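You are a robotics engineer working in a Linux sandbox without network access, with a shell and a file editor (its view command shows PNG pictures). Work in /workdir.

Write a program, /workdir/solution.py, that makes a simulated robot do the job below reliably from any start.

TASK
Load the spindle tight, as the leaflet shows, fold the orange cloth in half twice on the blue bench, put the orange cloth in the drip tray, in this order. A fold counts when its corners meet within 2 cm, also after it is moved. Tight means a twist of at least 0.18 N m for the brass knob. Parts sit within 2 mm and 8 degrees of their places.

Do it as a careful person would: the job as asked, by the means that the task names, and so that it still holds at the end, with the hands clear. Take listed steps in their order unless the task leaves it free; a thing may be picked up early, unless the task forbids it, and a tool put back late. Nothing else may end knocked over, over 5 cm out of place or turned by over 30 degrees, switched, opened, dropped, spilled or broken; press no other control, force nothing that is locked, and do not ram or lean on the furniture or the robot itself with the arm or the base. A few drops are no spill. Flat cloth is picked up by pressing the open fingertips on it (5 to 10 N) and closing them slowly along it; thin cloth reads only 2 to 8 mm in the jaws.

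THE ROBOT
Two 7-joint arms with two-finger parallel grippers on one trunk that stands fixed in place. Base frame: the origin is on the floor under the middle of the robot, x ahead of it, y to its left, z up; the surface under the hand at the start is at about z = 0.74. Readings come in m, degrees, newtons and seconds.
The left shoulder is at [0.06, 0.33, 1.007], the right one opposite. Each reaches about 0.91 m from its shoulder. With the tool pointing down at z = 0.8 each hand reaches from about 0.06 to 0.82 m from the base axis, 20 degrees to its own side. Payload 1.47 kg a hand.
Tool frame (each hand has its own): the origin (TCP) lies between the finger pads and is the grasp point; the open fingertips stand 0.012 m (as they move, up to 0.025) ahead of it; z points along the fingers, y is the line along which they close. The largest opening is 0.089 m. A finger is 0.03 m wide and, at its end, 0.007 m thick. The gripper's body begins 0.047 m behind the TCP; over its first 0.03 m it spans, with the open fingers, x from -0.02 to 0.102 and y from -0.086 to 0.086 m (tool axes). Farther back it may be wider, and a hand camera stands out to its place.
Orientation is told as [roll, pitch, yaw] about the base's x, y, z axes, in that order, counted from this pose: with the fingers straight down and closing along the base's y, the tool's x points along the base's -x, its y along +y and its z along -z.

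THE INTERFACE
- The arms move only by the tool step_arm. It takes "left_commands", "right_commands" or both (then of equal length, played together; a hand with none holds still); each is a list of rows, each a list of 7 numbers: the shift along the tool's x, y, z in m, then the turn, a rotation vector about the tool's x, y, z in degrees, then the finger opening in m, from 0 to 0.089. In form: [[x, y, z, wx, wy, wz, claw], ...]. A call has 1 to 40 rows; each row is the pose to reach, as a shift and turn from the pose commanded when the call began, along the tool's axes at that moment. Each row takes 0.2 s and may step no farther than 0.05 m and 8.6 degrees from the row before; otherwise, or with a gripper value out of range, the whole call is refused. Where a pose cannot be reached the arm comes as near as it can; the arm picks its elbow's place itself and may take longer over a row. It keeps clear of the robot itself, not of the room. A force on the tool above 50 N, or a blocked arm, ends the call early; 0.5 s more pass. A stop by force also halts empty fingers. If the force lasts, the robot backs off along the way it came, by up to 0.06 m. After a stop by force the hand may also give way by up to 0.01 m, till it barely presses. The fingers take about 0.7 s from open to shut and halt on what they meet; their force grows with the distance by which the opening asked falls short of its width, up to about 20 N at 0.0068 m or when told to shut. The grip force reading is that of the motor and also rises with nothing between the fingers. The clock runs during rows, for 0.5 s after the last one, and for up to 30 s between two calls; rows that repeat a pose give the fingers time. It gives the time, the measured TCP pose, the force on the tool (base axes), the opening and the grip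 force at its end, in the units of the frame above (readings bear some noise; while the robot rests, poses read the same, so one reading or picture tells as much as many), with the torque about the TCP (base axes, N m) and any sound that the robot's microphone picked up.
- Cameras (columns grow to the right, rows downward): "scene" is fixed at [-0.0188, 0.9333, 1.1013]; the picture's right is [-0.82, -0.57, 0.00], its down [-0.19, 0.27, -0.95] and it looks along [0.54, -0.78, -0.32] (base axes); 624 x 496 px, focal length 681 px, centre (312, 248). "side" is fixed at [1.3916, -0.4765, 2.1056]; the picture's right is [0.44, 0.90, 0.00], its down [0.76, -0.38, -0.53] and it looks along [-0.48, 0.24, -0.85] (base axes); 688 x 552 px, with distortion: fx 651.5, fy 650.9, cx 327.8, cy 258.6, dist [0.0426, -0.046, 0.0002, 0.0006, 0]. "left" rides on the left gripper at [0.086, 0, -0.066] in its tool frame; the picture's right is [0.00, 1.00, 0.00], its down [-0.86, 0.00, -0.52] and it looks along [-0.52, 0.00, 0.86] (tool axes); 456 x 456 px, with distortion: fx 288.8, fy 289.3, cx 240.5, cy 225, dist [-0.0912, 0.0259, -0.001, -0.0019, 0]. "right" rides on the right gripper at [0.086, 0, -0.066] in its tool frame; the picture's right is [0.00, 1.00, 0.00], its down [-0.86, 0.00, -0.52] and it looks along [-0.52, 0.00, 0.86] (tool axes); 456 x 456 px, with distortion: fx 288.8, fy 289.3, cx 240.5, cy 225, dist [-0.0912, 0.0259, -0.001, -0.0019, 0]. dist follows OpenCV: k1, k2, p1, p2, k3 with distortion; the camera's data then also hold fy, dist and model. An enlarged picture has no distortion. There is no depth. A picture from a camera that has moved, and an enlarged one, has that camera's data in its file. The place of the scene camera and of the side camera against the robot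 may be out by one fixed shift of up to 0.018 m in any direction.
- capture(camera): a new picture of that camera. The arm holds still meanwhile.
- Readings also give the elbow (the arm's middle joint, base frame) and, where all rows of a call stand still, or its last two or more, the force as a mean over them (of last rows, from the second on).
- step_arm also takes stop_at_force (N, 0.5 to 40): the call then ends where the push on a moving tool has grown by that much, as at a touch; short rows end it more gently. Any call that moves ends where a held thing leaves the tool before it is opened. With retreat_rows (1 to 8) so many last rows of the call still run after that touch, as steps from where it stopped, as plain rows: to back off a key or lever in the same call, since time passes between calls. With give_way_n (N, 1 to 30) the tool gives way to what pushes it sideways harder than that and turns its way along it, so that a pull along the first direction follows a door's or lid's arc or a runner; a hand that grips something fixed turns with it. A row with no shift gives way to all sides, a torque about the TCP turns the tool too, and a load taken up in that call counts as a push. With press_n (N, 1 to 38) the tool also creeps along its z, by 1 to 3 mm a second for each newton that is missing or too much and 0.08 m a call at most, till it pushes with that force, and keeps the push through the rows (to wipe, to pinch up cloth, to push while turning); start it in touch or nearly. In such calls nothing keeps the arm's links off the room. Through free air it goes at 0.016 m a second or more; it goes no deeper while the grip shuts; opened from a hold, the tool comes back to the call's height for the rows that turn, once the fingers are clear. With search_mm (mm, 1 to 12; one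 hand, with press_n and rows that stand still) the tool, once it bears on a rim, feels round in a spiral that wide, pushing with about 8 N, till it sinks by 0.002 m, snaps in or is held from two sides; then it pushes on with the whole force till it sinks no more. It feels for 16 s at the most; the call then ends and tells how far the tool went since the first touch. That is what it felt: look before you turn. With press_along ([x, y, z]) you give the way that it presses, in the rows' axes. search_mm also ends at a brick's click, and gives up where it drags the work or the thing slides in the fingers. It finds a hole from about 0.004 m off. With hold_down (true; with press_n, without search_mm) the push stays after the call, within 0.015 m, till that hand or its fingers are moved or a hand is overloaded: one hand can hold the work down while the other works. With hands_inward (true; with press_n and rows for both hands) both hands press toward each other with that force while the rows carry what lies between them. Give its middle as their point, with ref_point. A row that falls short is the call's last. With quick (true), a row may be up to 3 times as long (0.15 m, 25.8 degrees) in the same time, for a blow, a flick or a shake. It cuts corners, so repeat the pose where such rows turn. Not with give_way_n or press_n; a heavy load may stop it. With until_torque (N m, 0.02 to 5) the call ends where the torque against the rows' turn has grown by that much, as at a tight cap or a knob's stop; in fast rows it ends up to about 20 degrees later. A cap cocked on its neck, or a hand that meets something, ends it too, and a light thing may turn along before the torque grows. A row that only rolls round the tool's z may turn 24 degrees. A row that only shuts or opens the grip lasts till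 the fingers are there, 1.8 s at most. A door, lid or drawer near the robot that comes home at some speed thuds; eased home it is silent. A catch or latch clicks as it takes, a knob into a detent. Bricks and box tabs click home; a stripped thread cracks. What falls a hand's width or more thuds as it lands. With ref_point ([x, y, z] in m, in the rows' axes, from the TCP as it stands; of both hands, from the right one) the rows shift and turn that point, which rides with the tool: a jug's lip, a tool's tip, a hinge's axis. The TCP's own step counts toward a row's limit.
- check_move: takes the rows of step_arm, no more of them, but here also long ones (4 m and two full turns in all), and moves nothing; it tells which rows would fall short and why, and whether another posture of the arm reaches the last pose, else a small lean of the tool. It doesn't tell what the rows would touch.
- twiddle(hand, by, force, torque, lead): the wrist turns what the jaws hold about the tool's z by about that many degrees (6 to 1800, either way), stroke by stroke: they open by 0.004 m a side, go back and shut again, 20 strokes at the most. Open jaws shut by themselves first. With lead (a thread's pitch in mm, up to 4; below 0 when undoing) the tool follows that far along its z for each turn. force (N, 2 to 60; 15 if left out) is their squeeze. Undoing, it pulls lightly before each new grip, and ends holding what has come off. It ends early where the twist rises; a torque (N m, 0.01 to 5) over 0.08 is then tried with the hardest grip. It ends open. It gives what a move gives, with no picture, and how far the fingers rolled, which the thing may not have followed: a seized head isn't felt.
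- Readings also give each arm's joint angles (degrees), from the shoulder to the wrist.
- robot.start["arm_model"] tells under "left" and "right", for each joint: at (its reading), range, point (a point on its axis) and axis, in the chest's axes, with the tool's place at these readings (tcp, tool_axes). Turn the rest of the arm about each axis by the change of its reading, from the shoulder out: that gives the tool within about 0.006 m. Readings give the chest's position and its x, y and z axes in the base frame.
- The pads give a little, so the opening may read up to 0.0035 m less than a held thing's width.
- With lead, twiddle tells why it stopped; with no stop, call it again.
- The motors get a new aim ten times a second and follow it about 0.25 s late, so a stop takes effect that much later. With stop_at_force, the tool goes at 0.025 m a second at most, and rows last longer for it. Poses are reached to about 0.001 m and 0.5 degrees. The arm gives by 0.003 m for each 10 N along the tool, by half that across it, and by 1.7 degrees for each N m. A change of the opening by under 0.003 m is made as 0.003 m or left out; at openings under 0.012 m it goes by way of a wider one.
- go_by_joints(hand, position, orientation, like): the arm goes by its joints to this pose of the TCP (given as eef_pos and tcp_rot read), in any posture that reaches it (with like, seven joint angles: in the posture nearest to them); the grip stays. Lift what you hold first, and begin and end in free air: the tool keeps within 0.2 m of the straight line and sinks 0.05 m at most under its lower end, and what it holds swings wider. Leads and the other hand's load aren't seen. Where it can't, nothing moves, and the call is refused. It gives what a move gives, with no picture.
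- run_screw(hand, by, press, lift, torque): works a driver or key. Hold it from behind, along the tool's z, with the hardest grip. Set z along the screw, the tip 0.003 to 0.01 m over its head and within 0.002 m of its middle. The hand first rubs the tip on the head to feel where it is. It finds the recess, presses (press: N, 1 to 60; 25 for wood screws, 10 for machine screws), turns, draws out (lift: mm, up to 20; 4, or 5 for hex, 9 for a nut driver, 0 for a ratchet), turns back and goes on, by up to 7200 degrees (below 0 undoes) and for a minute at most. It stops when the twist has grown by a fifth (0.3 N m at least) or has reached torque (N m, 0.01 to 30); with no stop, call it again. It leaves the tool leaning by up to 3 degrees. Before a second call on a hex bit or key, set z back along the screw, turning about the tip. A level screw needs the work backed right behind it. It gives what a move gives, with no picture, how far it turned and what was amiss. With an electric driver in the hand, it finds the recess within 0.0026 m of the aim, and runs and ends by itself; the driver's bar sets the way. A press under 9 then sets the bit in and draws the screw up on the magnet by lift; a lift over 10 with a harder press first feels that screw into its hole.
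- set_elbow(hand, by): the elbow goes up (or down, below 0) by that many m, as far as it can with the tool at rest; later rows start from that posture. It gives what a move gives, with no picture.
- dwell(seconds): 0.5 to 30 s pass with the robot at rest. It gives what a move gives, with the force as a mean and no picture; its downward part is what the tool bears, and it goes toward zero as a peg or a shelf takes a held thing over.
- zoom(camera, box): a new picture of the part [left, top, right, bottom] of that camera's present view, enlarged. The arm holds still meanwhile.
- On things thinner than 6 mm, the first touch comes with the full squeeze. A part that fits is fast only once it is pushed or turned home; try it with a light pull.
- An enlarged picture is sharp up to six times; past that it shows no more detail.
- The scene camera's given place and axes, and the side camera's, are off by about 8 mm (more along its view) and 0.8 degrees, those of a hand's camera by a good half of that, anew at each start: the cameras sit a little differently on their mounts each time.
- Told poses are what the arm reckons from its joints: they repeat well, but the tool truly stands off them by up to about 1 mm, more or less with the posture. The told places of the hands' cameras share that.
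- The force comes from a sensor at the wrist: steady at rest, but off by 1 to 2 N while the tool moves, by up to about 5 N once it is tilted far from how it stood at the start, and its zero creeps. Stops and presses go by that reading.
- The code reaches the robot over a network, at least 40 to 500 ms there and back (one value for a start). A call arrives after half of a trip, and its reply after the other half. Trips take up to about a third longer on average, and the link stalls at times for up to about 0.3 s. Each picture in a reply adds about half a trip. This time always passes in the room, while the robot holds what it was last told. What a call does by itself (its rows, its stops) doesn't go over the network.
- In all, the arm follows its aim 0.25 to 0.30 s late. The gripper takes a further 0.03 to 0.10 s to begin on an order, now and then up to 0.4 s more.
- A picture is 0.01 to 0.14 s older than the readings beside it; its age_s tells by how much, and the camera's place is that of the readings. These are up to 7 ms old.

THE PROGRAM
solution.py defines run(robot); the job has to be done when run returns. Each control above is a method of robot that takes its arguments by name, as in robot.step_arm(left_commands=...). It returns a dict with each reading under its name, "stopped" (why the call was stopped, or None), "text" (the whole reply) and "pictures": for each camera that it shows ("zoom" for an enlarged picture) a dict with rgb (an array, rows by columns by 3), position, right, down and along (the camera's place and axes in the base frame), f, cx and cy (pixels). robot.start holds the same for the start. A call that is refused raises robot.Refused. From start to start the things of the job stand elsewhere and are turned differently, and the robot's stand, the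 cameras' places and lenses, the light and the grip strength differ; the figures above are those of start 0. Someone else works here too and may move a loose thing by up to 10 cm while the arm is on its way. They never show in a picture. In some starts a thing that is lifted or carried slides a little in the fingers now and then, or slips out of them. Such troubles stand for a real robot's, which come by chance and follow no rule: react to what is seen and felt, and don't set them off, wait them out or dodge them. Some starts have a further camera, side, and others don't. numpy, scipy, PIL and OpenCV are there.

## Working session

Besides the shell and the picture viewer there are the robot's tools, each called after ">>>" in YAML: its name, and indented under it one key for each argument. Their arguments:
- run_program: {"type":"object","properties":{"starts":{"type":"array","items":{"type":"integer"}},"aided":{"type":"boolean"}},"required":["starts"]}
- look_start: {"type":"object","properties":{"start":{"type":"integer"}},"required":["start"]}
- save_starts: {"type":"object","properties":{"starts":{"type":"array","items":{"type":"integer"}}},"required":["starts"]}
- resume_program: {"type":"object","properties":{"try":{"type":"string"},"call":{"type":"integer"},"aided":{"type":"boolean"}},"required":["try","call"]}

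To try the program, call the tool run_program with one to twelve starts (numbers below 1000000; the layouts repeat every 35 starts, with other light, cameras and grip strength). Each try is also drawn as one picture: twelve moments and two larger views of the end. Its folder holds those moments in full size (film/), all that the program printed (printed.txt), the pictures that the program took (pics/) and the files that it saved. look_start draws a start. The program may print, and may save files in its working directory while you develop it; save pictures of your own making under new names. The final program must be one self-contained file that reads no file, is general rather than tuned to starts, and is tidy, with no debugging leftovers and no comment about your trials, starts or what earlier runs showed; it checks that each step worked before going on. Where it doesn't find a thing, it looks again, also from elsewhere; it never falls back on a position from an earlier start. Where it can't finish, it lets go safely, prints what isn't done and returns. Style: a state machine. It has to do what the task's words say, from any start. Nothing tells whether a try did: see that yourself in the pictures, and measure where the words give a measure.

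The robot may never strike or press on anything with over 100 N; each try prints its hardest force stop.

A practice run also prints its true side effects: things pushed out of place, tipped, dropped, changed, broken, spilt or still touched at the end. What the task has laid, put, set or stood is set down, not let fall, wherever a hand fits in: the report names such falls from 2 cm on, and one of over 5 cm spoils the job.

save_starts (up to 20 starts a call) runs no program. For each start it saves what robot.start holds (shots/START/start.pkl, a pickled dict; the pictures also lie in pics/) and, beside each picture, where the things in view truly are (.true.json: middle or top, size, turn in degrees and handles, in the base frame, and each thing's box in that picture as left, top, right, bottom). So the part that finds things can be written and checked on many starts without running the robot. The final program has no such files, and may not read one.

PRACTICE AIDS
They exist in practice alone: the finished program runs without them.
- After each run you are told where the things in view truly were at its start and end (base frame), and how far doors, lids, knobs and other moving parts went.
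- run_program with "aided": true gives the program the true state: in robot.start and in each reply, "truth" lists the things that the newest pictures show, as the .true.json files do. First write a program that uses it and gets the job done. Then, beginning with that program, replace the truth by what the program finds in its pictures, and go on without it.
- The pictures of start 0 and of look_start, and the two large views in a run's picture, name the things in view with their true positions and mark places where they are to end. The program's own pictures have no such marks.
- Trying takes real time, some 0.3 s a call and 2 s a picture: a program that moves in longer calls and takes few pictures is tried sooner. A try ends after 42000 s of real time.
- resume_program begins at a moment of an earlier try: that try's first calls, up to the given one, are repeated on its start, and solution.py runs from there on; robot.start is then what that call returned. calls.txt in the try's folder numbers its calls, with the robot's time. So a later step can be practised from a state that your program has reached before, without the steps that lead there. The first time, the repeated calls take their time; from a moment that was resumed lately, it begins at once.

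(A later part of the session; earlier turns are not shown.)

```bash
cd /workdir && wc -l src/*.py && cat src/a_core.py
```

```text
  311 src/a_core.py
  110 src/b_view.py
   43 src/c_aided.py
  253 src/c_vision.py
  688 src/d_job.py
   70 src/old_b_view.py
  388 src/old_d_job.py
    5 src/s_cal.py
   20 src/s_pinch.py
   82 src/z_dev.py
 1970 total
"""Loads the dipping spindle, folds the orange cloth twice and lays it in the drip tray.

Lengths are in metres, angles in degrees, places in the base frame unless said otherwise.
"""
from functools import cached_property
from itertools import product
from typing import NamedTuple

import cv2
import numpy as np
from scipy.optimize import least_squares
from scipy.spatial.distance import cdist
from scipy.spatial.transform import Rotation

# ---------------------------------------------------------------------------------------------
# The things of the job
# ---------------------------------------------------------------------------------------------

LEFT, RIGHT = 'left', 'right'
SIDE = {LEFT: 1, RIGHT: -1}
UP = np.array([0.0, 0.0, 1.0])
BENCH = 0.74
SHAFT_TIP = BENCH + 0.110
TRAVEL = SHAFT_TIP + 0.04           # fingertips at this height clear all but the leaflet
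LEAFLET_WIDTH, LEAFLET_HEIGHT, LEAFLET_DEPTH, LEAFLET_LEAN = 0.42, 0.265, 0.2, 30.0
TRAY_SIDE, TRAY_HEIGHT = 0.225, 0.02
THREAD_PITCH_MM = 1.25
KNOB_NECK_RADIUS, KNOB_NECK_HEIGHT = 0.008, 0.011
CLOTH_SIDE = 0.292


class Kind(NamedTuple):
    """A round thing. Standing, it shows round edges of the radii `rings`, at least this clearly."""
    name: str
    radius: float
    height: float
    rings: tuple
    clarity: float = 0.55


DISC = Kind('spindle', 0.035, 0.008, (0.035,), 0.33)
SPACER = Kind('spacer', 0.008, 0.014, (0.0042, 0.0084))
LARGE = Kind('large stator', 0.024, 0.020, (0.0041, 0.0086))
MEDIUM = Kind('medium stator', 0.020, 0.017, (0.0041, 0.0086))
SMALL = Kind('small stator', 0.016, 0.015, (0.0041, 0.0086))
KNOB = Kind('knob', 0.013, 0.023, (0.0121,), 0.63)
KINDS = (DISC, SPACER, LARGE, MEDIUM, SMALL, KNOB)
STACK = (SPACER, LARGE, SPACER, MEDIUM, SPACER, SMALL, KNOB)     # the leaflet's order


class Thing:
    """A round thing, where it was last seen, and the way its axis points from foot to top."""

    def __init__(self, kind, place, axis=UP):
        self.kind, self.place, self.axis = kind, at(place, BENCH), axis
        self.way_from_cloth = None

    @property
    def stands(self):
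        return self.axis[2] > 0.5

    @property
    def height(self):
        return self.kind.height if self.axis[2] else 2 * self.kind.radius

    @property
    def centre(self):
        return self.place + UP * self.height / 2


class Hold(NamedTuple):
    """A part in the left hand: its foot in the tool's frame, and the lean that has that lowest."""
    kind: Kind
    width: float
    foot: np.ndarray
    lean: float
    upright: bool


class Trouble(Exception):
    """A step did not work out."""


# ---------------------------------------------------------------------------------------------
# Geometry of the hand
# ---------------------------------------------------------------------------------------------

CAMERA_PLACE = np.array([0.086, 0.0, -0.066])
CAMERA_TILT = 31.1


def at(point, z):
    return np.array([point[0], point[1], z])


def unit(vector):
    return vector / np.linalg.norm(vector)


def heading(vector):
    return np.degrees(np.arctan2(vector[1], vector[0]))


def direction(angle):
    return np.array([np.cos(np.radians(angle)), np.sin(np.radians(angle)), 0.0])


def tool_axes(roll, pitch, yaw):
    turn = Rotation.from_euler('xyz', [roll, pitch, yaw], degrees=True)
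    return turn.as_matrix() @ np.diag([-1.0, 1.0, -1.0])


def finger_reach(width):
    """How far the fingertips stand ahead of the TCP; they swing on 55 mm links."""
    return np.sqrt(0.055 ** 2 - (width / 2 - 0.009) ** 2) - 0.030


class Pose(NamedTuple):
    """TCP and opening. At yaw 0 the camera is on the robot's side; lean tips the hand toward it."""
    point: np.ndarray
    yaw: float
    lean: float
    width: float

    @property
    def axes(self):
        return tool_axes(0.0, -self.lean, self.yaw)

    @classmethod
    def placing(cls, own, point, yaw, lean, width):
        """The pose that brings `own`, a point in the tool's frame, to `point`."""
        return cls(point - tool_axes(0.0, -lean, yaw) @ own, yaw, lean, width)

    @classmethod
    def tips(cls, point, yaw, lean, width):
        """The pose whose lowest fingertip edge is at `point`."""
        return cls.placing([0.012 * np.sign(lean), 0.0, finger_reach(width)], point, yaw, lean, width)

    def moved(self, shift):
        return self._replace(point=self.point + shift)

    def opened(self, width):
        return self._replace(width=width)

    def toward(self, other, share):
        return Pose(*(a + (b - a) * share for a, b in zip(self, other)))

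    def outline(self):
        """Points all over the hand, for clearance checks."""
        half, tip = self.width / 2, finger_reach(self.width)
        boxes = [((-0.015, 0.015), (half, half + 0.008), (tip - 0.012, tip)),
                 ((-0.015, 0.015), (half, half + 0.016), (tip - 0.040, tip - 0.012)),
                 ((-0.015, 0.015), (0.0, half + 0.030), (-0.047, tip - 0.040)),
                 ((-0.020, 0.020), (0.0, 0.080), (-0.077, -0.047)),
                 ((-0.040, 0.040), (0.0, 0.075), (-0.160, -0.077)),
                 ((-0.060, 0.090), (0.0, 0.020), (-0.140, -0.100)),
                 ((0.070, 0.105), (0.0, 0.015), (-0.100, -0.055)),
                 ((-0.045, 0.045), (0.045, 0.045), (-0.280, -0.160))]
        points = np.vstack([np.mgrid[tuple(slice(a, b, 1j * (2 + (b - a) // 0.009)) for a, b in box)]
                            .reshape(3, -1).T for box in boxes])
        return np.vstack([points, points * [1, -1, 1]]) @ self.axes.T + self.point


# ---------------------------------------------------------------------------------------------
# The arms
# ---------------------------------------------------------------------------------------------

class Arms:
    """Plays paths of poses and keeps track of what each arm was last told."""

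    def __init__(self, robot):
        self.robot, self.reply = robot, robot.start
        self.shoulder, self.aim, self.aim_axes = {}, {}, {}
        for hand in (LEFT, RIGHT):
            self.shoulder[hand] = np.add(robot.start['chest position'],
                                         robot.start['arm_model'][hand]['point'][0])
            self.aim[hand] = Pose(self.point(hand), 0.0, 0.0, min(self.width(hand), 0.089))
            self.take_reading(hand)

    def call(self, name, **arguments):
        try:
            reply = getattr(self.robot, name)(**arguments)
        except self.robot.Refused as refusal:
            raise Trouble(f'{name} was refused') from refusal
        if 'left_eef_pos' in reply:
            self.reply = reply
        return reply

    def point(self, hand):
        return np.array(self.reply[hand + '_eef_pos'], float)

    def axes(self, hand):
        return tool_axes(*self.reply[hand + '_tcp_rot'])

    def width(self, hand):
        return self.reply[hand + '_gripper_width']

    def lift_force(self, hand):
        return self.reply[hand + '_wrist_force'][2]

    def azimuth(self, hand, point):
        return heading(np.subtract(point[:2], self.shoulder[hand][:2]))

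    def wound(self, hand, pose):
        """The same pose, its yaw counted within the one full turn that the last joint allows."""
        stop = self.azimuth(hand, pose.point)
        return pose._replace(yaw=stop + (pose.yaw - stop) % 360)

    def reaches(self, hand, pose):
        """Whether the pose keeps off the stretched and the folded arm and the last joint's stops."""
        along = pose.axes[:, 2]
        flange = pose.point - 0.247 * along
        outward = direction(self.azimuth(hand, flange))
        wrist = flange - 0.076 * unit(outward - (outward @ along) * along)
        turn = (pose.yaw - self.azimuth(hand, pose.point)) % 360
        return 0.19 < np.linalg.norm(wrist - self.shoulder[hand]) < 0.638 and 14 < turn < 346

    def take_reading(self, hand):
        """Takes the measured pose for the commanded one."""
        point, axes = self.point(hand), self.axes(hand)
        near = self.azimuth(hand, point) + 180 + SIDE[hand] * self.reply[hand + '_joint angles'][6]
        yaw = near + (heading(axes[:, 1]) - 90 - near + 180) % 360 - 180
        lean = heading([-axes[2, 2], axes[:, 2] @ direction(yaw)])
        self.aim[hand], self.aim_axes[hand] = Pose(point, yaw, lean, self.aim[hand].width), axes

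    def error(self, hand, pose):
        turn = Rotation.from_matrix(self.axes(hand).T @ pose.axes).magnitude()
        return np.linalg.norm(self.point(hand) - pose.point), np.degrees(turn)

    def play(self, paths, step=0.04, ramp=0, hold=0, **options):
        """Moves the hands through their waypoints together; returns why it stopped early, or None.

        A row covers `step` at most. With `ramp`, each leg takes so many rows and the fingers move
        evenly over them; `hold` repeats the last pose.
        """
        tracks = [{hand: self.aim[hand] for hand in paths}]
        for goals in zip(*paths.values()):
            legs = {hand: (tracks[-1][hand], goal) for hand, goal in zip(paths, goals)}
            count = int(np.ceil(max(max(np.linalg.norm(b.point - a.point) / step, ramp, 1,
                                        np.hypot(b.yaw - a.yaw, b.lean - a.lean) / 7.5)
                                    for a, b in legs.values())))
            tracks += [{hand: (a if ramp else a.opened(b.width)).toward(b, row / count)
                        for hand, (a, b) in legs.items()} for row in range(1, count + 1)]
        tracks = tracks[1:] + tracks[-1:] * hold
        turns = any(abs(row[hand].yaw - self.aim[hand].yaw) > 150 for row in tracks for hand in row)
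        size = 20 if turns else 40
        for first in range(0, len(tracks), size):
            stopped = self._send(tracks[first:first + size], options)
            if stopped:
                return stopped
        return None

    def _send(self, rows, options):
        commands = {}
        for hand in rows[0]:
            origin, back = self.aim[hand].point, self.aim_axes[hand].T
            commands[hand + '_commands'] = [
                [*(back @ (row[hand].point - origin)).tolist(),
                 *Rotation.from_matrix(back @ row[hand].axes).as_rotvec(degrees=True).tolist(),
                 float(row[hand].width)] for row in rows]
        stopped = self.call('step_arm', **commands, **options)['stopped']
        for hand in rows[0]:
            pose = rows[-1][hand]
            if stopped:
                pose = min((row[hand] for row in rows[::-1]),
                           key=lambda pose: np.dot(self.error(hand, pose), [1, 0.001]))
            if stopped or 'press_n' in options:
                pose = pose._replace(point=self.point(hand))
            self.aim[hand], self.aim_axes[hand] = pose, pose.axes
        return stopped

    def move(self, hand, *poses, **options):
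        return self.play({hand: poses}, **options)

    def sweep(self, paths, **options):
        """Plays paths that have to be run to their end."""
        stopped = self.play(paths, **options)
        if stopped:
            raise Trouble(stopped)
        for hand, poses in paths.items():
            distance, turn = self.error(hand, poses[-1])
            if distance > 0.01 or turn > 3:
                self.take_reading(hand)
                raise Trouble(f'the {hand} arm fell short')

    def go(self, hand, *poses, **options):
        self.sweep({hand: poses}, **options)

    def settle(self, hand, pose):
        """Goes to a pose in free air and takes out what is left of the error."""
        self.go(hand, pose, hold=1)
        distance, turn = self.error(hand, pose)
        if distance > 0.0005 or turn > 0.5:
            self.take_reading(hand)
            self.go(hand, pose, hold=1)

    def grip(self, hand, width):
        for _ in range(3):
            if not self.move(hand, self.aim[hand].opened(width)):
                return

    def swing(self, hand, pose, wrist=80):
        """Goes by the joints to a pose high in free air, into the posture with the elbow up."""
        pose = self.wound(hand, pose)
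        azimuth = self.azimuth(hand, pose.point)
        roll = np.clip(pose.yaw - azimuth - 180, -170, 170)
        like = [-SIDE[hand] * azimuth, 0, 0, 120, 0, wrist, SIDE[hand] * roll]
        self.call('go_by_joints', hand=hand, position=pose.point.tolist(),
                  orientation=[0.0, float(-pose.lean), float((pose.yaw + 180) % 360 - 180)],
                  like=[float(angle) for angle in like])
        self.aim[hand], self.aim_axes[hand] = pose.opened(self.aim[hand].width), pose.axes
```

```bash
cd /workdir && sed -n 1,420p src/d_job.py
```

```text
# ---------------------------------------------------------------------------------------------
# The job
# ---------------------------------------------------------------------------------------------

# Where the left hand looks from: the point under its gaze, its lean and its turn from the shoulder.
OUTLOOKS = (((0.56, 0.25), -31, 180), ((0.36, 0.25), -12, 180), ((0.62, 0.02), -31, 180),
            ((0.52, 0.44), -22, 180), ((0.36, 0.34), -31, 100), ((0.36, -0.02), -12, 180),
            ((0.36, 0.18), -31, 260), ((0.56, -0.22), -31, 180))
MOST_SETBACKS = 10                  # in a row, with no progress between them
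LOWEST_LEAN = -63.0
LOW_REACH = 0.46                    # a hand that leans so far gets no nearer to its shoulder


class Job:
    """A state machine: each state does one step, checks it and returns the next state."""

    def __init__(self, robot):
        self.arms = Arms(robot)
        self.eyes = Eyes(self.arms)
        self.calibrated = False
        self.views, self.loose, self.spindle, self.leaflet = [], [], None, None
        self.held, self.loaded, self.tight = None, 0, False
        self.cloth = Cloth(np.array([0.48, -0.07, BENCH]), 0.0, CLOTH_SIDE, CLOTH_SIDE)
        self.folds, self.stowed = 0, False

    def run(self):
        state, setbacks, best = self.wake, 0, (0, False, 0)
        while state:
            try:
                state = state()
            except (Trouble, ValueError) as trouble:
                print(f'{state.__name__}: {trouble}')
                state = self.recover
            progress = (self.loaded, self.tight, self.folds)
            if progress > best:
                setbacks, best = 0, progress
            if state == self.recover:
                setbacks += 1
                state = self.recover if setbacks <= MOST_SETBACKS else self.give_up

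    def next_step(self):
        if not self.calibrated:
            return self.calibrate
        if self.held:
            return self.put_down
        if self.loaded < len(STACK):
            return self.feel_stack if STACK[self.loaded] in self.missing() else self.fetch
        return self.hold_base

    def recover(self):
        self.free_hands()
        return self.inspect_cloth if self.tight else self.survey

    def give_up(self):
        for step in (self.free_hands, lambda: self.held and self.put_down()):
            try:
                step()
            except Trouble as trouble:
                print(f'letting go: {trouble}')
        missing = [(self.tight, 'the spindle is not loaded tight'),
                   (self.folds == 2, 'the cloth is not folded twice'),
                   (self.stowed, 'the cloth is not in the drip tray')]
        print('Not done: ' + '; '.join(text for done, text in missing if not done) + '.')

    # ----- moving about -----

    @property
    def stack_top(self):
        return BENCH + DISC.height + sum(kind.height for kind in STACK[:self.loaded])

    def stack_distance(self, points):
        posts, top = [(0.005, SHAFT_TIP)], BENCH
        for kind in (DISC, *STACK[:self.loaded]):
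            top += kind.height
            posts.append((kind.radius, top))
        apart = np.hypot(*(points - self.spindle.place)[:, :2].T)
        return min(np.maximum(apart - radius, points[:, 2] - top).min() for radius, top in posts)

    def clearance(self, pose, but=None):
        """The least distance between the hand and the things round it."""
        points = pose.outline()
        posts = [(thing.place, thing.kind.radius + 0.004 * (not thing.stands), BENCH + thing.height)
                 for thing in self.loose if thing is not but]
        posts += [(shoulder, 0.07, 1.1) for shoulder in self.arms.shoulder.values()]
        gaps = [np.maximum(np.hypot(*(points - place)[:, :2].T) - radius, points[:, 2] - top).min()
                for place, radius, top in posts]
        if self.spindle and self.spindle is not but:
            gaps.append(self.stack_distance(points))
        return min(gaps + ([self.leaflet.distance(points)] if self.leaflet else []))

    def within_reach(self, hand, pose):
        return self.arms.reaches(hand, pose) and self.arms.reaches(hand, self.above(pose))

    def choose(self, poses, but=None, room=0.02):
        """The left hand's pose with the most room; of equally good ones, the easiest to get to."""
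        def merit(pose):
            return (min(self.clearance(pose, but), room) - 2e-4 * abs(pose.lean)
                    - 1e-5 * abs(pose.yaw - self.arms.aim[LEFT].yaw))

        best = max((self.arms.wound(LEFT, pose) for pose in poses if self.within_reach(LEFT, pose)),
                   key=merit, default=None)
        if best is None or self.clearance(best, but) < 0:
            raise Trouble('there is no room for the hand')
        return best

    @staticmethod
    def above(pose, height=TRAVEL):
        tips = pose.point + pose.axes[:, 2] * finger_reach(pose.width)
        return pose.moved(UP * max(0.0, height - tips[2]))

    def travel(self, hand, goal):
        """Lifts the hand clear of everything and takes it over its goal."""
        self.arms.take_reading(hand)
        height = TRAVEL + (0.012 if self.held or self.loaded == len(STACK) else 0.0)
        self.arms.go(hand, self.above(self.arms.aim[hand], height),
                     self.above(self.arms.wound(hand, goal), height))

    def park(self, hand):
        return Pose(self.arms.shoulder[hand] + [0.26, 0.12 * SIDE[hand], 0.05], 180.0, 0.0,
                    self.arms.aim[hand].width)

    def come_in_low(self, hand, pose):
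        """Swings the hand into the posture that holds it nearly level, above and short of a pose."""
        high = pose.moved(UP * 0.2)
        room = np.linalg.norm((pose.point - self.arms.shoulder[hand])[:2]) - LOW_REACH
        self.arms.swing(hand, high.moved(direction(pose.yaw) * np.clip(room, 0.0, 0.15)), wrist=-55)

    def leave_low(self, hand):
        """Takes the load off a nearly level hand, draws it back and swings it upright."""
        arms = self.arms
        for _ in range(6):
            arms.move(hand, arms.aim[hand].moved(UP * 0.007), step=0.004, hold=2)
            if arms.lift_force(hand) < 2.5:
                break
        arms.take_reading(hand)
        pose, back = arms.aim[hand], direction(arms.aim[hand].yaw)
        arms.go(hand, pose.moved(UP * 0.008), pose.moved(UP * 0.015 + back * 0.05), step=0.012)
        room = np.linalg.norm((pose.point - arms.shoulder[hand])[:2]) - LOW_REACH
        arms.go(hand, pose.moved(UP * 0.2 + back * np.clip(room, 0.0, 0.08)))
        arms.swing(hand, self.park(hand))

    def free_hands(self):
        """Lifts both hands into free air. A part stays in the fingers, anything else is let go."""
        arms = self.arms
        if self.held and not self.grips(self.held.width):
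            self.held = None
        for hand in (LEFT, RIGHT):
            arms.take_reading(hand)
            if not (hand == LEFT and self.held):
                arms.grip(hand, min(arms.width(hand) + 0.016, 0.089))
            if arms.aim[hand].lean < -45:
                self.leave_low(hand)
            else:
                arms.move(hand, self.above(arms.aim[hand], TRAVEL + 0.012), step=0.02)
        self.travel(RIGHT, self.park(RIGHT))

    # ----- finding things -----

    def wake(self):
        for hand in (RIGHT, LEFT):
            self.arms.swing(hand, self.park(hand))
        return self.survey

    def overlook(self, hand, point, lean=-CAMERA_TILT, turn=180):
        """A picture of the surroundings of a point, from high above it."""
        yaw = self.arms.azimuth(hand, point) + turn
        sight = np.array([-np.sin(np.radians(CAMERA_TILT)), 0.0, np.cos(np.radians(CAMERA_TILT))])
        pose = Pose.placing(CAMERA_PLACE + 0.43 * sight, at(point, BENCH), yaw, lean,
                            self.arms.aim[hand].width if self.held else 0.089)
        for back in sorted(np.arange(-0.1, 0.3, 0.02), key=abs):
            if self.arms.reaches(hand, pose.moved(direction(yaw) * back)):
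                self.travel(hand, pose.moved(direction(yaw) * back))
                return self.eyes.look(hand)
        raise Trouble('that place is out of sight')

    def missing(self):
        """The kinds of the parts that should lie loose on the bench and have not been seen."""
        kinds = list(STACK[self.loaded + bool(self.held):])
        for thing in self.loose:
            if thing.kind in kinds:
                kinds.remove(thing.kind)
        return kinds

    def is_new(self, view, spot, spindle_seen):
        """Whether a spot is open to the eye and not taken by a known thing."""
        sight = view.sight_line(spot + UP * 0.01)
        return not (cdist(sight[:85], self.arms.aim[LEFT].outline()).min() < 0.009
                    or self.leaflet and self.leaflet.distance(sight) < 0.002
                    or spindle_seen and self.stack_distance(sight) < 0.002
                    or any(np.linalg.norm(thing.place - spot) < thing.kind.radius + 0.008
                           for thing in self.loose))

    def survey(self):
        """Looks the bench over, from further places for as long as something is missing."""
        self.views, self.loose, spindle_seen = [], [], False
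        for point, lean, turn in OUTLOOKS:
            view = self.overlook(LEFT, point, lean, turn)
            self.views.append(view)
            if len(self.views) == 1 or not self.leaflet:
                self.leaflet = find_leaflet(view, np.array([0.68, 0.23, BENCH])) or self.leaflet
            spots = find_spots(view, at(point, BENCH), 0.36)
            if self.spindle and not spindle_seen:
                spots.insert(0, self.spindle.place)
            for spot in spots:
                if self.is_new(view, spot, spindle_seen) and (self.missing() or not spindle_seen):
                    close_up = self.eyes.close_up(LEFT, spot + UP * 0.01, 0.055)
                    thing = identify(close_up, spot)
                    if thing and thing.kind is DISC:
                        self.spindle, spindle_seen = thing, True
                        self.loose = [part for part in self.loose if self.stack_distance(
                            view.sight_line(part.centre)) > 0]
                    elif thing and thing.kind in self.missing():
                        thing.way_from_cloth = way_from_cloth(close_up, thing)
                        self.loose.append(thing)
            if spindle_seen and self.leaflet and not self.missing():
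                return self.next_step()
        if not (spindle_seen and self.leaflet):
            raise Trouble('the spindle or its leaflet is nowhere to be seen')
        return self.next_step()

    def spot(self, thing, reach=0.012):
        """Looks closely at a thing and brings its place up to date."""
        view = self.eyes.close_up(LEFT, thing.centre, thing.kind.radius + reach + 0.015)
        found = (find_standing(view, thing.kind, thing.place, reach) if thing.axis[2]
                 else find_lying(view, [thing.kind], thing.place, reach, thing.axis))
        if not found or found.stands != thing.stands:
            raise Trouble(f'the {thing.kind.name} is not where it was')
        thing.place, thing.axis = found.place, found.axis
        return view

    def calibrate(self):
        """Finds how the left camera sits by taking it round a stator, high up and low down."""
        def poses(thing, height, stations):
            azimuth = self.arms.azimuth(LEFT, thing.place)
            round_it = [Pose.tips(at(thing.place, height) + direction(azimuth + 90) * aside,
                                  azimuth + turn, 0.0, 0.03) for turn, aside in stations]
            return [pose for pose in round_it if self.within_reach(LEFT, pose)
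                    and min(self.clearance(pose), self.clearance(self.above(pose))) > 0.02]

        def rounds(thing):
            return (poses(thing, TRAVEL, ((70, 0.0), (180, -0.06), (180, 0.06), (290, 0.0))),
                    poses(thing, BENCH + 0.055, ((290, 0.0), (180, 0.0), (70, 0.0))))

        stators = [thing for thing in self.loose if thing.kind in (LARGE, MEDIUM, SMALL) and thing.stands]
        stator = max(stators, default=None, key=lambda thing: sum(map(len, rounds(thing))) - abs(
            np.linalg.norm(thing.place - self.arms.shoulder[LEFT]) - 0.52))
        if not stator or len(rounds(stator)[0]) < 3:
            raise Trouble('no stator stands free enough to set the camera by')
        sightings = []
        for which in (0, 1):
            for pose in rounds(stator)[which]:
                self.travel(LEFT, pose)
                self.arms.go(LEFT, self.arms.wound(LEFT, pose), hold=2)
                sightings.append((self.spot(stator, 0.025), stator.place + UP * stator.height))
            stator.place = self.eyes.calibrate(LEFT, sightings)
        self.calibrated = True
        return self.survey

    # ----- loading the spindle -----

    def grips(self, width):
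        return abs(self.arms.width(LEFT) - width) < 0.003

    def check_hold(self):
        if not self.grips(self.held.width):
            raise Trouble(f'the {self.held.kind.name} has left the fingers')

    def foot(self):
        return self.arms.point(LEFT) + self.arms.axes(LEFT) @ self.held.foot

    def leans(self, kind):
        """The leans at which the hand can seat a part. Leaning lets the shaft pass beside the palm."""
        def can_seat(lean):
            poses = (Pose.placing([0.0, 0.0, finger_reach(2 * kind.radius)], at(self.spindle.place, self.stack_top),
                                  yaw, lean, 2 * kind.radius) for yaw in range(0, 360, 10))
            return any(self.within_reach(LEFT, pose) and self.clearance(pose, self.spindle) > 0.004
                       for pose in poses)

        if kind is KNOB:
            return [0.0]
        return [0.0, 22.0] if self.stack_top > SHAFT_TIP - 0.07 and can_seat(0.0) else [22.0]

    def grasps(self, part, by_ends):
        """The poses that grip a part, with the fingers still open round it."""
        kind, yaws = part.kind, np.arange(0.0, 360.0, 10.0)
        width = kind.height if by_ends else 2 * kind.radius
        reach = finger_reach(width)
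        if part.stands:
            return [Pose.placing([0.0, 0.0, reach],
                                 part.place + UP * (0.011 if kind is KNOB else 0.0068 if lean else 0.003),
                                 yaw, lean, width + 0.016) for yaw, lean in product(yaws, self.leans(kind))]
        if by_ends:
            return [Pose.placing([offset, 0.0, reach - 0.005], part.centre, heading(part.axis) + turn,
                                 0.0, width + 0.016) for offset, turn in product((-0.013, 0.013), (90, 270))]
        if kind is KNOB:
            head = at(part.place + part.axis * KNOB_NECK_HEIGHT / 2, BENCH + kind.radius)
            return [Pose.placing([-0.003, 0.0, reach - 0.005], head, yaw, 18.0, width + 0.02)
                    for yaw in (yaws if part.axis[2] else [heading(part.axis) + 180])]
        return [Pose.placing([-0.007, 0.0, reach - 0.005], part.centre, heading(part.axis) + turn,
                             0.0, width + 0.02) for turn in (0, 180)]

    def fetch(self):
        """Picks up the next part. One that has fallen over is to be stood up, or first moved clear."""
        arms, kind = self.arms, STACK[self.loaded]
        options = [thing for thing in self.loose if thing.kind is kind]
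        if not options:
            raise Trouble(f'the {kind.name} is nowhere to be seen')
        part = min(options, key=lambda thing: (thing.stands, np.linalg.norm(thing.place - self.spindle.place)))
        by_ends = not part.axis[2] and not any(self.within_reach(LEFT, pose) and self.clearance(pose, part) > 0.004
                                               for pose in self.grasps(part, False))
        width = kind.height if by_ends else 2 * kind.radius
        grasps, out = self.grasps(part, by_ends), part.way_from_cloth
        sidelong = [pose for pose in grasps if out is not None and abs(direction(pose.yaw) @ out) > 0.97
                    and self.within_reach(LEFT, pose) and self.clearance(pose.moved(out * 0.03), part) > 0.003]
        grasp = self.choose(sidelong or grasps, but=part)
        self.travel(LEFT, grasp)
        for height in (0.025, 0.01):
            self.spot(part)
            grasp = min((arms.wound(LEFT, pose) for pose in self.grasps(part, by_ends)),
                        key=lambda pose: abs(pose.yaw - grasp.yaw) + abs(pose.lean - grasp.lean)
                        + np.linalg.norm(pose.point - grasp.point))
            arms.settle(LEFT, self.above(grasp, BENCH + part.height + height))
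        if sidelong:
            # Coming in from the side, the fingers push the cloth's edge away and do not clamp it.
            beside = grasp.moved(out * 0.03 - UP * 0.001)
            arms.go(LEFT, self.above(beside, BENCH + part.height + 0.01), beside,
                    beside.moved(-out * 0.04), step=0.008)
        if not self.seize(part, grasp, width):
            raise Trouble(f'the fingers missed the {kind.name}')
        self.loose.remove(part)
        return self.lift_off

    def seize(self, part, grasp, width):
        """Goes down round a part and shuts the fingers; tells whether they hold it."""
        arms, kind = self.arms, part.kind
        if arms.move(LEFT, grasp, stop_at_force=6):
            raise Trouble('the fingers met something')
        arms.grip(LEFT, width - 0.008 if kind is not KNOB else width - 0.012)
        if self.grips(width):
            foot, lean = part.place, grasp.lean
            if not part.stands and width == 2 * kind.radius:
                foot, lean = part.centre + direction(grasp.yaw) * kind.height / 2, lean - 90
            self.held = Hold(kind, width, arms.axes(LEFT).T @ (foot - arms.point(LEFT)) * [1, 0, 1],
                             lean, part.stands)
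        return bool(self.held)

    def lift_off(self):
        self.arms.go(LEFT, self.above(self.arms.aim[LEFT], TRAVEL + 0.012), step=0.025)
        self.check_hold()
        if not self.held.upright:
            return self.put_down
        return self.hold_base if self.held.kind is KNOB else self.thread

    def carrying(self, place, height, yaw=None):
        """The pose that has the held part's foot at this height over a place."""
        aim = self.arms.aim[LEFT]
        return Pose.placing(self.held.foot, at(place, height), aim.yaw if yaw is None else yaw,
                            max(self.held.lean, LOWEST_LEAN), aim.width)

    def put_down(self):
        """Stands the held part on a free patch of the bench."""
        arms, poses = self.arms, []
        for place in grid(np.array([0.56, 0.25, BENCH]), 0.22, 0.02).reshape(-1, 3):
            patch = grid(place, 0.045, 0.005)
            if (any(view.sample(view.bench, patch).mean() > 0.97 for view in self.views)
                    and np.linalg.norm(place - self.spindle.place) > 0.11
                    and LOW_REACH + 0.04 < np.linalg.norm((place - arms.shoulder[LEFT])[:2]) < 0.62):
                poses.append(self.carrying(place, BENCH, arms.azimuth(LEFT, place) + 180))
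        pose = self.choose(poses, room=0.05)
        if pose.lean < -45:
            self.travel(LEFT, self.park(LEFT))
            self.come_in_low(LEFT, pose)
        self.travel(LEFT, pose)
        arms.go(LEFT, pose.moved(UP * 0.025), step=0.025, hold=1)
        if not arms.move(LEFT, pose.moved(-UP * 0.012), stop_at_force=2.5):
            raise Trouble('the part did not touch down')
        self.check_hold()
        arms.grip(LEFT, self.held.width + 0.02)
        self.held = None
        return self.recover

    def line_up(self, yaw):
        """Brings the held part just over the tip of the shaft."""
        self.travel(LEFT, self.carrying(self.spindle.place, SHAFT_TIP, yaw))
        self.arms.settle(LEFT, self.carrying(self.spindle.place, SHAFT_TIP + 0.015))
        self.spot(self.spindle)

    def lower_to(self, height):
        """Lowers the held part straight down; tells whether it touched something."""
        touched = self.arms.move(LEFT, self.arms.aim[LEFT].moved(UP * (height - self.foot()[2])),
                                 stop_at_force=3.5)
        self.check_hold()
        return bool(touched)

    def feel_for_hole(self):
        aim = self.arms.aim[LEFT]
        self.arms.move(LEFT, aim, hold=3, press_n=5, search_mm=4, press_along=(aim.axes.T @ -UP).tolist())
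        self.check_hold()

    def slide_down_shaft(self):
        self.arms.settle(LEFT, self.carrying(self.spindle.place, SHAFT_TIP + 0.005))
        height = np.inf
        for _ in range(6):
            if not self.lower_to(self.stack_top - 0.008):
                raise Trouble('the part found no seat')
            if self.foot()[2] < self.stack_top + 0.009:
                return
            if self.foot()[2] > height - 0.002:
                self.feel_for_hole()
            height = self.foot()[2]
        raise Trouble('the part does not go down the shaft')

    def thread(self):
        seat = self.choose([self.carrying(self.spindle.place, self.stack_top, yaw)
                            for yaw in np.arange(0.0, 360.0, 10.0)], but=self.spindle)
        self.line_up(seat.yaw)
        self.slide_down_shaft()
        return self.release
```

```bash
cd /workdir && sed -n 420,700p src/d_job.py
```

```text
        return self.release

    def release(self):
        """Leaves the part on its seat and checks that the spindle stands there."""
        arms, seat = self.arms, at(self.foot(), BENCH)
        arms.grip(LEFT, self.held.width + 0.012)
        self.held, self.loaded, self.spindle.place = None, self.loaded + 1, seat.copy()
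        arms.go(LEFT, self.above(arms.aim[LEFT]), step=0.025)
        self.spot(self.spindle, 0.03)
        if np.linalg.norm(self.spindle.place - seat) > 0.008:
            self.loaded -= 1
            raise Trouble('the part stands beside the shaft')
        return self.fetch

    def feel_stack(self):
        """A part that is missing from the bench may have fallen onto the shaft."""
        arms, kind = self.arms, STACK[self.loaded]
        part = Thing(kind, self.spindle.place)
        part.place[2] = SHAFT_TIP - 0.002 if kind is KNOB else self.stack_top
        grasp = self.choose(self.grasps(part, False), but=self.spindle)
        self.travel(LEFT, grasp)
        self.spot(self.spindle)
        if self.seize(part, grasp.moved(at(self.spindle.place - part.place, 0.0)), 2 * kind.radius):
            return self.release if kind is not KNOB else self.lift_off
        self.free_hands()
        return self.fetch

    def hold_base(self):
        """The right hand's fingertips press on the foot of the spindle, either side of the stack."""
        arms = self.arms
        azimuth = arms.azimuth(RIGHT, self.spindle.place)
        self.travel(LEFT, self.choose([Pose.tips(at(self.spindle.place, TRAVEL), azimuth + turn, 0.0,
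                                                 arms.aim[LEFT].width) for turn in (150, 180, 210)]))
        self.spot(self.spindle)
        ahead = direction(azimuth)
        hold = Pose.placing([-0.015, 0.0, finger_reach(0.054)],
                            at(self.spindle.place, BENCH + DISC.height) - ahead * 0.016,
                            azimuth + 180, LOWEST_LEAN - 1, 0.054)
        self.come_in_low(RIGHT, hold)
        arms.settle(RIGHT, hold.moved(UP * 0.008 - ahead * 0.07))
        self.spot(self.spindle, 0.003)
        if arms.move(RIGHT, hold.moved(UP * 0.008), stop_at_force=4):
            raise Trouble('the right hand met the stack')
        arms.move(RIGHT, hold.moved(-UP * 0.006), stop_at_force=3)
        if abs(arms.point(RIGHT)[2] - hold.point[2]) > 0.004:
            raise Trouble('the right hand missed the foot of the spindle')
        arms.move(RIGHT, arms.aim[RIGHT], hold=8, press_n=20, hold_down=True,
                  press_along=(hold.axes.T @ -UP).tolist())
        if arms.lift_force(RIGHT) < 12:
            raise Trouble('the right hand does not hold the spindle down')
        return self.start_knob if self.held else self.screw_down

    def resists_pull(self, free):
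        """Whether the knob stays on the shaft under a light pull."""
        arms, start, height = self.arms, self.arms.aim[LEFT], self.foot()[2]
        for rise in np.arange(0.003, 0.012, 0.002):
            arms.move(LEFT, start.moved(UP * rise), hold=2)
            self.check_hold()
            if self.foot()[2] > height + 0.003:
                return False
            if arms.lift_force(LEFT) < free - 3.5:
                arms.move(LEFT, start.moved(UP * 0.001))
                return True
        return False

    def start_knob(self):
        arms = self.arms
        for attempt in range(3):
            self.line_up(arms.azimuth(RIGHT, self.spindle.place) + 180)
            wound_up = arms.azimuth(LEFT, self.spindle.place) + 340
            for height in (0.015, 0.005):
                arms.settle(LEFT, self.carrying(self.spindle.place, SHAFT_TIP + height, wound_up))
            free = arms.lift_force(LEFT)
            if not self.lower_to(SHAFT_TIP - 0.01):
                raise Trouble('the knob missed the shaft')
            if attempt:
                self.feel_for_hole()
            for _ in range(2):
                arms.move(LEFT, arms.aim[LEFT]._replace(yaw=arms.aim[LEFT].yaw - 150), press_n=4)
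                self.check_hold()
            if self.resists_pull(free):
                self.spindle.place = at(self.foot(), BENCH)
                self.held, self.loaded = None, len(STACK)
                arms.grip(LEFT, 0.04)
                return self.screw_down
        raise Trouble('the knob does not take the thread')

    def twiddle(self, angle, torque, force):
        """Turns the knob in; tells whether the twist rose to `torque`."""
        arms, place = self.arms, self.spindle.place
        arms.go(LEFT, Pose.placing([0.0, 0.0, finger_reach(2 * KNOB.radius)], at(place, SHAFT_TIP + 0.006),
                                   arms.azimuth(LEFT, place) + 280, 0.0, 0.04))
        reply = arms.call('twiddle', hand=LEFT, by=angle, torque=torque, force=force, lead=THREAD_PITCH_MM)
        arms.take_reading(LEFT)
        return 'rose to the torque' in (reply['stopped'] or '')

    def screw_down(self):
        arms = self.arms
        if not (any(self.twiddle(1000, 0.1, 15) for _ in range(4))
                and any(self.twiddle(120, 0.21, 60) for _ in range(2))):
            raise Trouble('the knob does not come tight')
        self.twiddle(120, 0.3, 60)
        top = Pose.tips(at(self.spindle.place, self.stack_top), arms.aim[LEFT].yaw, 0.0, 0.006)
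        arms.go(LEFT, top.opened(0.04).moved(UP * 0.018), top.moved(UP * 0.012), hold=3)
        arms.move(LEFT, top.moved(-UP * 0.005), stop_at_force=2.5)
        note('knob top', arms.point(LEFT)[2] - top.point[2])
        if arms.point(LEFT)[2] > top.point[2] + 0.0035:
            raise Trouble('the knob is stuck short of the stack')
        self.tight = True
        arms.go(LEFT, self.above(arms.aim[LEFT], TRAVEL + 0.03))
        self.leave_low(RIGHT)
        self.spot(self.spindle)
        return self.inspect_cloth

    # ----- folding the cloth -----

    def inspect_cloth(self):
        """Looks at the cloth and tells from its outline how far the folding has got."""
        stages = (((1, 1), self.fold_once), ((0.5, 1), self.fold_again), ((0.5, 0.5), self.stow))
        for lean in (-CAMERA_TILT, -22.0, -12.0):
            near = self.cloth.middle
            view = self.overlook(LEFT, near - 0.05 * direction(self.arms.azimuth(LEFT, near)), lean)
            cloth = find_cloth(view, near, 0.002 * 2 ** self.folds)
            tag(view, 'cloth', cloth=cloth and tuple(cloth))
            if cloth:
                self.cloth, self.views = cloth, [view]
                for folds, (shares, step) in enumerate(stages):
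                    if cloth.measures(*shares) and np.linalg.norm(cloth.middle - near) < 0.08:
                        self.folds = folds
                        return step
        raise Trouble('the cloth does not lie squarely')

    def pinch(self, poses, press, least, shift=np.zeros(3)):
        """Presses the open fingers on the cloth, shuts them slowly along it and lifts it a little.

        `least` is the opening that each hand reads with all the layers between its fingers.
        """
        arms = self.arms
        for hand in sorted(poses):
            self.travel(hand, poses[hand])
        for hand, pose in poses.items():
            arms.settle(hand, pose.moved(UP * 0.03))
            if cloth_has_moved(self.views[0], self.eyes.look(hand), 0.006 if hand == LEFT else 0.015):
                raise Trouble('the cloth is not where it was')
        if arms.play({hand: [pose.moved(UP * 0.012)] for hand, pose in poses.items()}, stop_at_force=6):
            raise Trouble('the fingers met something')
        arms.play({hand: [arms.aim[hand]] for hand in poses}, hold=6, press_n=press)
        if arms.play({hand: [arms.aim[hand].moved(shift).opened(0.0)] for hand in poses},
                     ramp=12, hold=2, press_n=press):
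            arms.play({hand: [arms.aim[hand].opened(0.0)] for hand in poses}, hold=2)
        note('pinch', [arms.width(hand) for hand in poses])
        if not all(low < arms.width(hand) < 0.009 for hand, low in zip(poses, least)):
            arms.play({hand: [arms.aim[hand].moved(-shift).opened(pose.width)] for hand, pose in poses.items()},
                      ramp=8, hold=2, press_n=press)
            raise Trouble('the fingers did not catch the cloth')
        arms.play({hand: [arms.aim[hand].moved(UP * 0.018)] for hand in poses}, step=0.018, hold=1)
        for hand in poses:
            arms.take_reading(hand)

    def drape(self, grips, way, stations, width=0.0, **options):
        """Takes the hands through (distance along `way`, height) stations, counted from `grips`."""
        self.arms.sweep({hand: [pose.moved(way * far + UP * high).opened(width) for far, high in stations]
                         for hand, pose in grips.items()}, **options)

    def fold_once(self):
        """Lifts the cloth by its middle line, so that it hangs double, and lays it down that way."""
        arms, cloth = self.arms, self.cloth
        grips = {hand: arms.wound(hand, Pose.tips(cloth.middle + cloth.left * side * (cloth.width / 2 - 0.018),
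                                                  cloth.yaw + 90 * side, 0.0, 0.04))
                 for hand, side in SIDE.items()}
        self.pinch(grips, 7, (0.0012, 0.0012))
        way, crease = -cloth.ahead, np.clip(cloth.middle[0] - 0.41, 0.03, 0.13)
        grips = {hand: grips[hand].moved(way * crease + cloth.left * side * 0.003) for hand, side in SIDE.items()}
        self.drape(grips, way, [(-crease, 0.153)], step=0.02)
        self.drape(grips, way, [(-0.178, 0.155)], step=0.02, hold=2)
        self.drape(grips, way, [(-0.035, 0.017), (0.0, 0.005)], step=0.015)
        self.drape(grips, way, [(0.01, 0.005), (0.03, 0.008)], width=0.02, ramp=3)
        arms.sweep({hand: [self.above(arms.aim[hand].opened(0.03))] for hand in grips})
        self.travel(RIGHT, self.park(RIGHT))
        self.cloth = cloth._replace(middle=cloth.middle + way * (crease - 0.05))
        return self.inspect_cloth

    def fold_again(self):
        """The same across the strip. The far hand pinches at the open edge to catch both layers."""
        def feasibility(plan):
            poses = [(hand, pose.moved(way * far + UP * high)) for hand, pose in plan[0].items()
                     for far, high in ((0.0, 0.0), (plan[1] - 0.14, 0.16), (plan[1] + 0.075, 0.15))]
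            return sum(arms.reaches(hand, pose) and self.clearance(pose) > 0.01 for hand, pose in poses)

        arms, cloth, way = self.arms, self.cloth, -self.cloth.left
        edge = cloth.middle + cloth.ahead * cloth.length / 2 + cloth.left * 0.002
        poses = (Pose.tips(edge - cloth.ahead * 0.147, cloth.yaw, 18.0, 0.04),
                 Pose.tips(edge - cloth.ahead * 0.01, cloth.yaw + 180, 0.0, 0.04))
        roles = [{hand: arms.wound(hand, pose) for hand, pose in zip(hands, poses)}
                 for hands in ((LEFT, RIGHT), (RIGHT, LEFT))]
        grips, shift = max(product(roles, (0.0, 0.03, 0.06)), key=feasibility)
        note('plan', list(grips), shift, feasibility((grips, shift)))
        self.pinch(grips, 9, (0.003, 0.0035))
        self.drape(grips, way, [(0.0, 0.157)], step=0.02)
        grips = {hand: pose.moved(way * shift) for hand, pose in grips.items()}
        self.drape(grips, way, [(-0.14, 0.157)], step=0.02, hold=3)
        self.drape(grips, way, [(-0.12, 0.132), (-0.066, 0.117), (-0.006, 0.057), (0.035, 0.012)], step=0.012)
        self.drape(grips, way, [(0.035, 0.012)], width=0.022, hold=1)
        self.drape(grips, way, [(0.065, 0.022), (0.075, 0.15)], width=0.022, step=0.015)
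        self.travel(RIGHT, self.park(RIGHT))
        self.cloth = cloth._replace(middle=cloth.middle + way * (shift - 0.025))
        return self.inspect_cloth

    def see_tray(self):
        near = np.array([0.5, -0.42, BENCH])
        for lean in (-CAMERA_TILT, -22.0, -12.0):
            view = self.overlook(RIGHT, near - [0.04, 0.0, 0.0], lean)
            tray = find_tray(view, near)
            tag(view, 'tray', tray=tray)
            if tray and np.linalg.norm(tray[0] - near) < 0.12:
                return tray
            near = tray[0] if tray else near
        raise Trouble('the drip tray is nowhere to be seen')

    def stow(self):
        """Draws the folded cloth by its crease over the tray's rim."""
        arms, cloth = self.arms, self.cloth
        self.travel(LEFT, self.park(LEFT))
        centre, turn = self.see_tray()
        left, yaw = cloth.left, cloth.yaw + 180
        start = cloth.middle - left * (cloth.width / 2 - 0.028)
        self.pinch({RIGHT: arms.wound(RIGHT, Pose.tips(start - left * 0.02, yaw, 0.0, 0.04))}, 4, (0.003,),
                   left * 0.02)
        way = direction(turn - 90)
        end = centre + way * 0.05
        pull = 0.4 * np.linalg.norm(end - start)
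        knots = np.array([start, start - left * pull * 0.5, end - way * pull * 1.3, end])
        path = []
        for t in np.linspace(0, 1, 12):
            point = np.array([(1 - t) ** 3, 3 * (1 - t) ** 2 * t, 3 * (1 - t) * t * t, t ** 3]) @ knots
            path.append(arms.wound(RIGHT, Pose.tips(at(point, BENCH + min(0.048, 0.024 + t * 0.6)),
                                                    yaw + (turn + 180 - yaw) * min(1, 1.5 * t), 0.0, 0.0)))
        arms.go(RIGHT, *path, step=0.015)
        down = Pose.tips(at(end + way * 0.01, BENCH + 0.018), path[-1].yaw, 0.0, 0.0)
        arms.go(RIGHT, down, step=0.01)
        arms.grip(RIGHT, 0.03)
        arms.go(RIGHT, down.opened(0.03).moved(way * 0.02 + UP * 0.02))
        self.cloth = cloth._replace(middle=centre)
        return self.inspect_tray

    def inspect_tray(self):
        near = self.cloth.middle
        view = self.overlook(RIGHT, near - 0.04 * direction(self.arms.azimuth(RIGHT, near)))
        tray, cloth = find_tray(view, near), find_cloth(view, near, 0.012)
        tag(view, 'cloth', cloth=cloth and tuple(cloth), tray=tray)
        if not (tray and cloth):
            raise Trouble('the cloth is not to be seen in the tray')
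        self.cloth = cloth
        corners = np.array([cloth.middle + cloth.ahead * cloth.length * a + cloth.left * cloth.width * b
                            for a, b in product((-0.5, 0.5), repeat=2)])
        sides = np.array([direction(tray[1]), direction(tray[1] + 90)])
        note('in tray', np.abs((corners - tray[0]) @ sides.T).max())
        if np.abs((corners - tray[0]) @ sides.T).max() > TRAY_SIDE / 2:
            raise Trouble('the cloth hangs over the rim of the tray')
        self.stowed = True
        if not cloth.measures(0.5, 0.5):
            self.folds = 0
            return self.give_up
        print('The spindle is loaded tight and the folded cloth lies in the drip tray.')
        return None


def run(robot):
    Job(robot).run()
```

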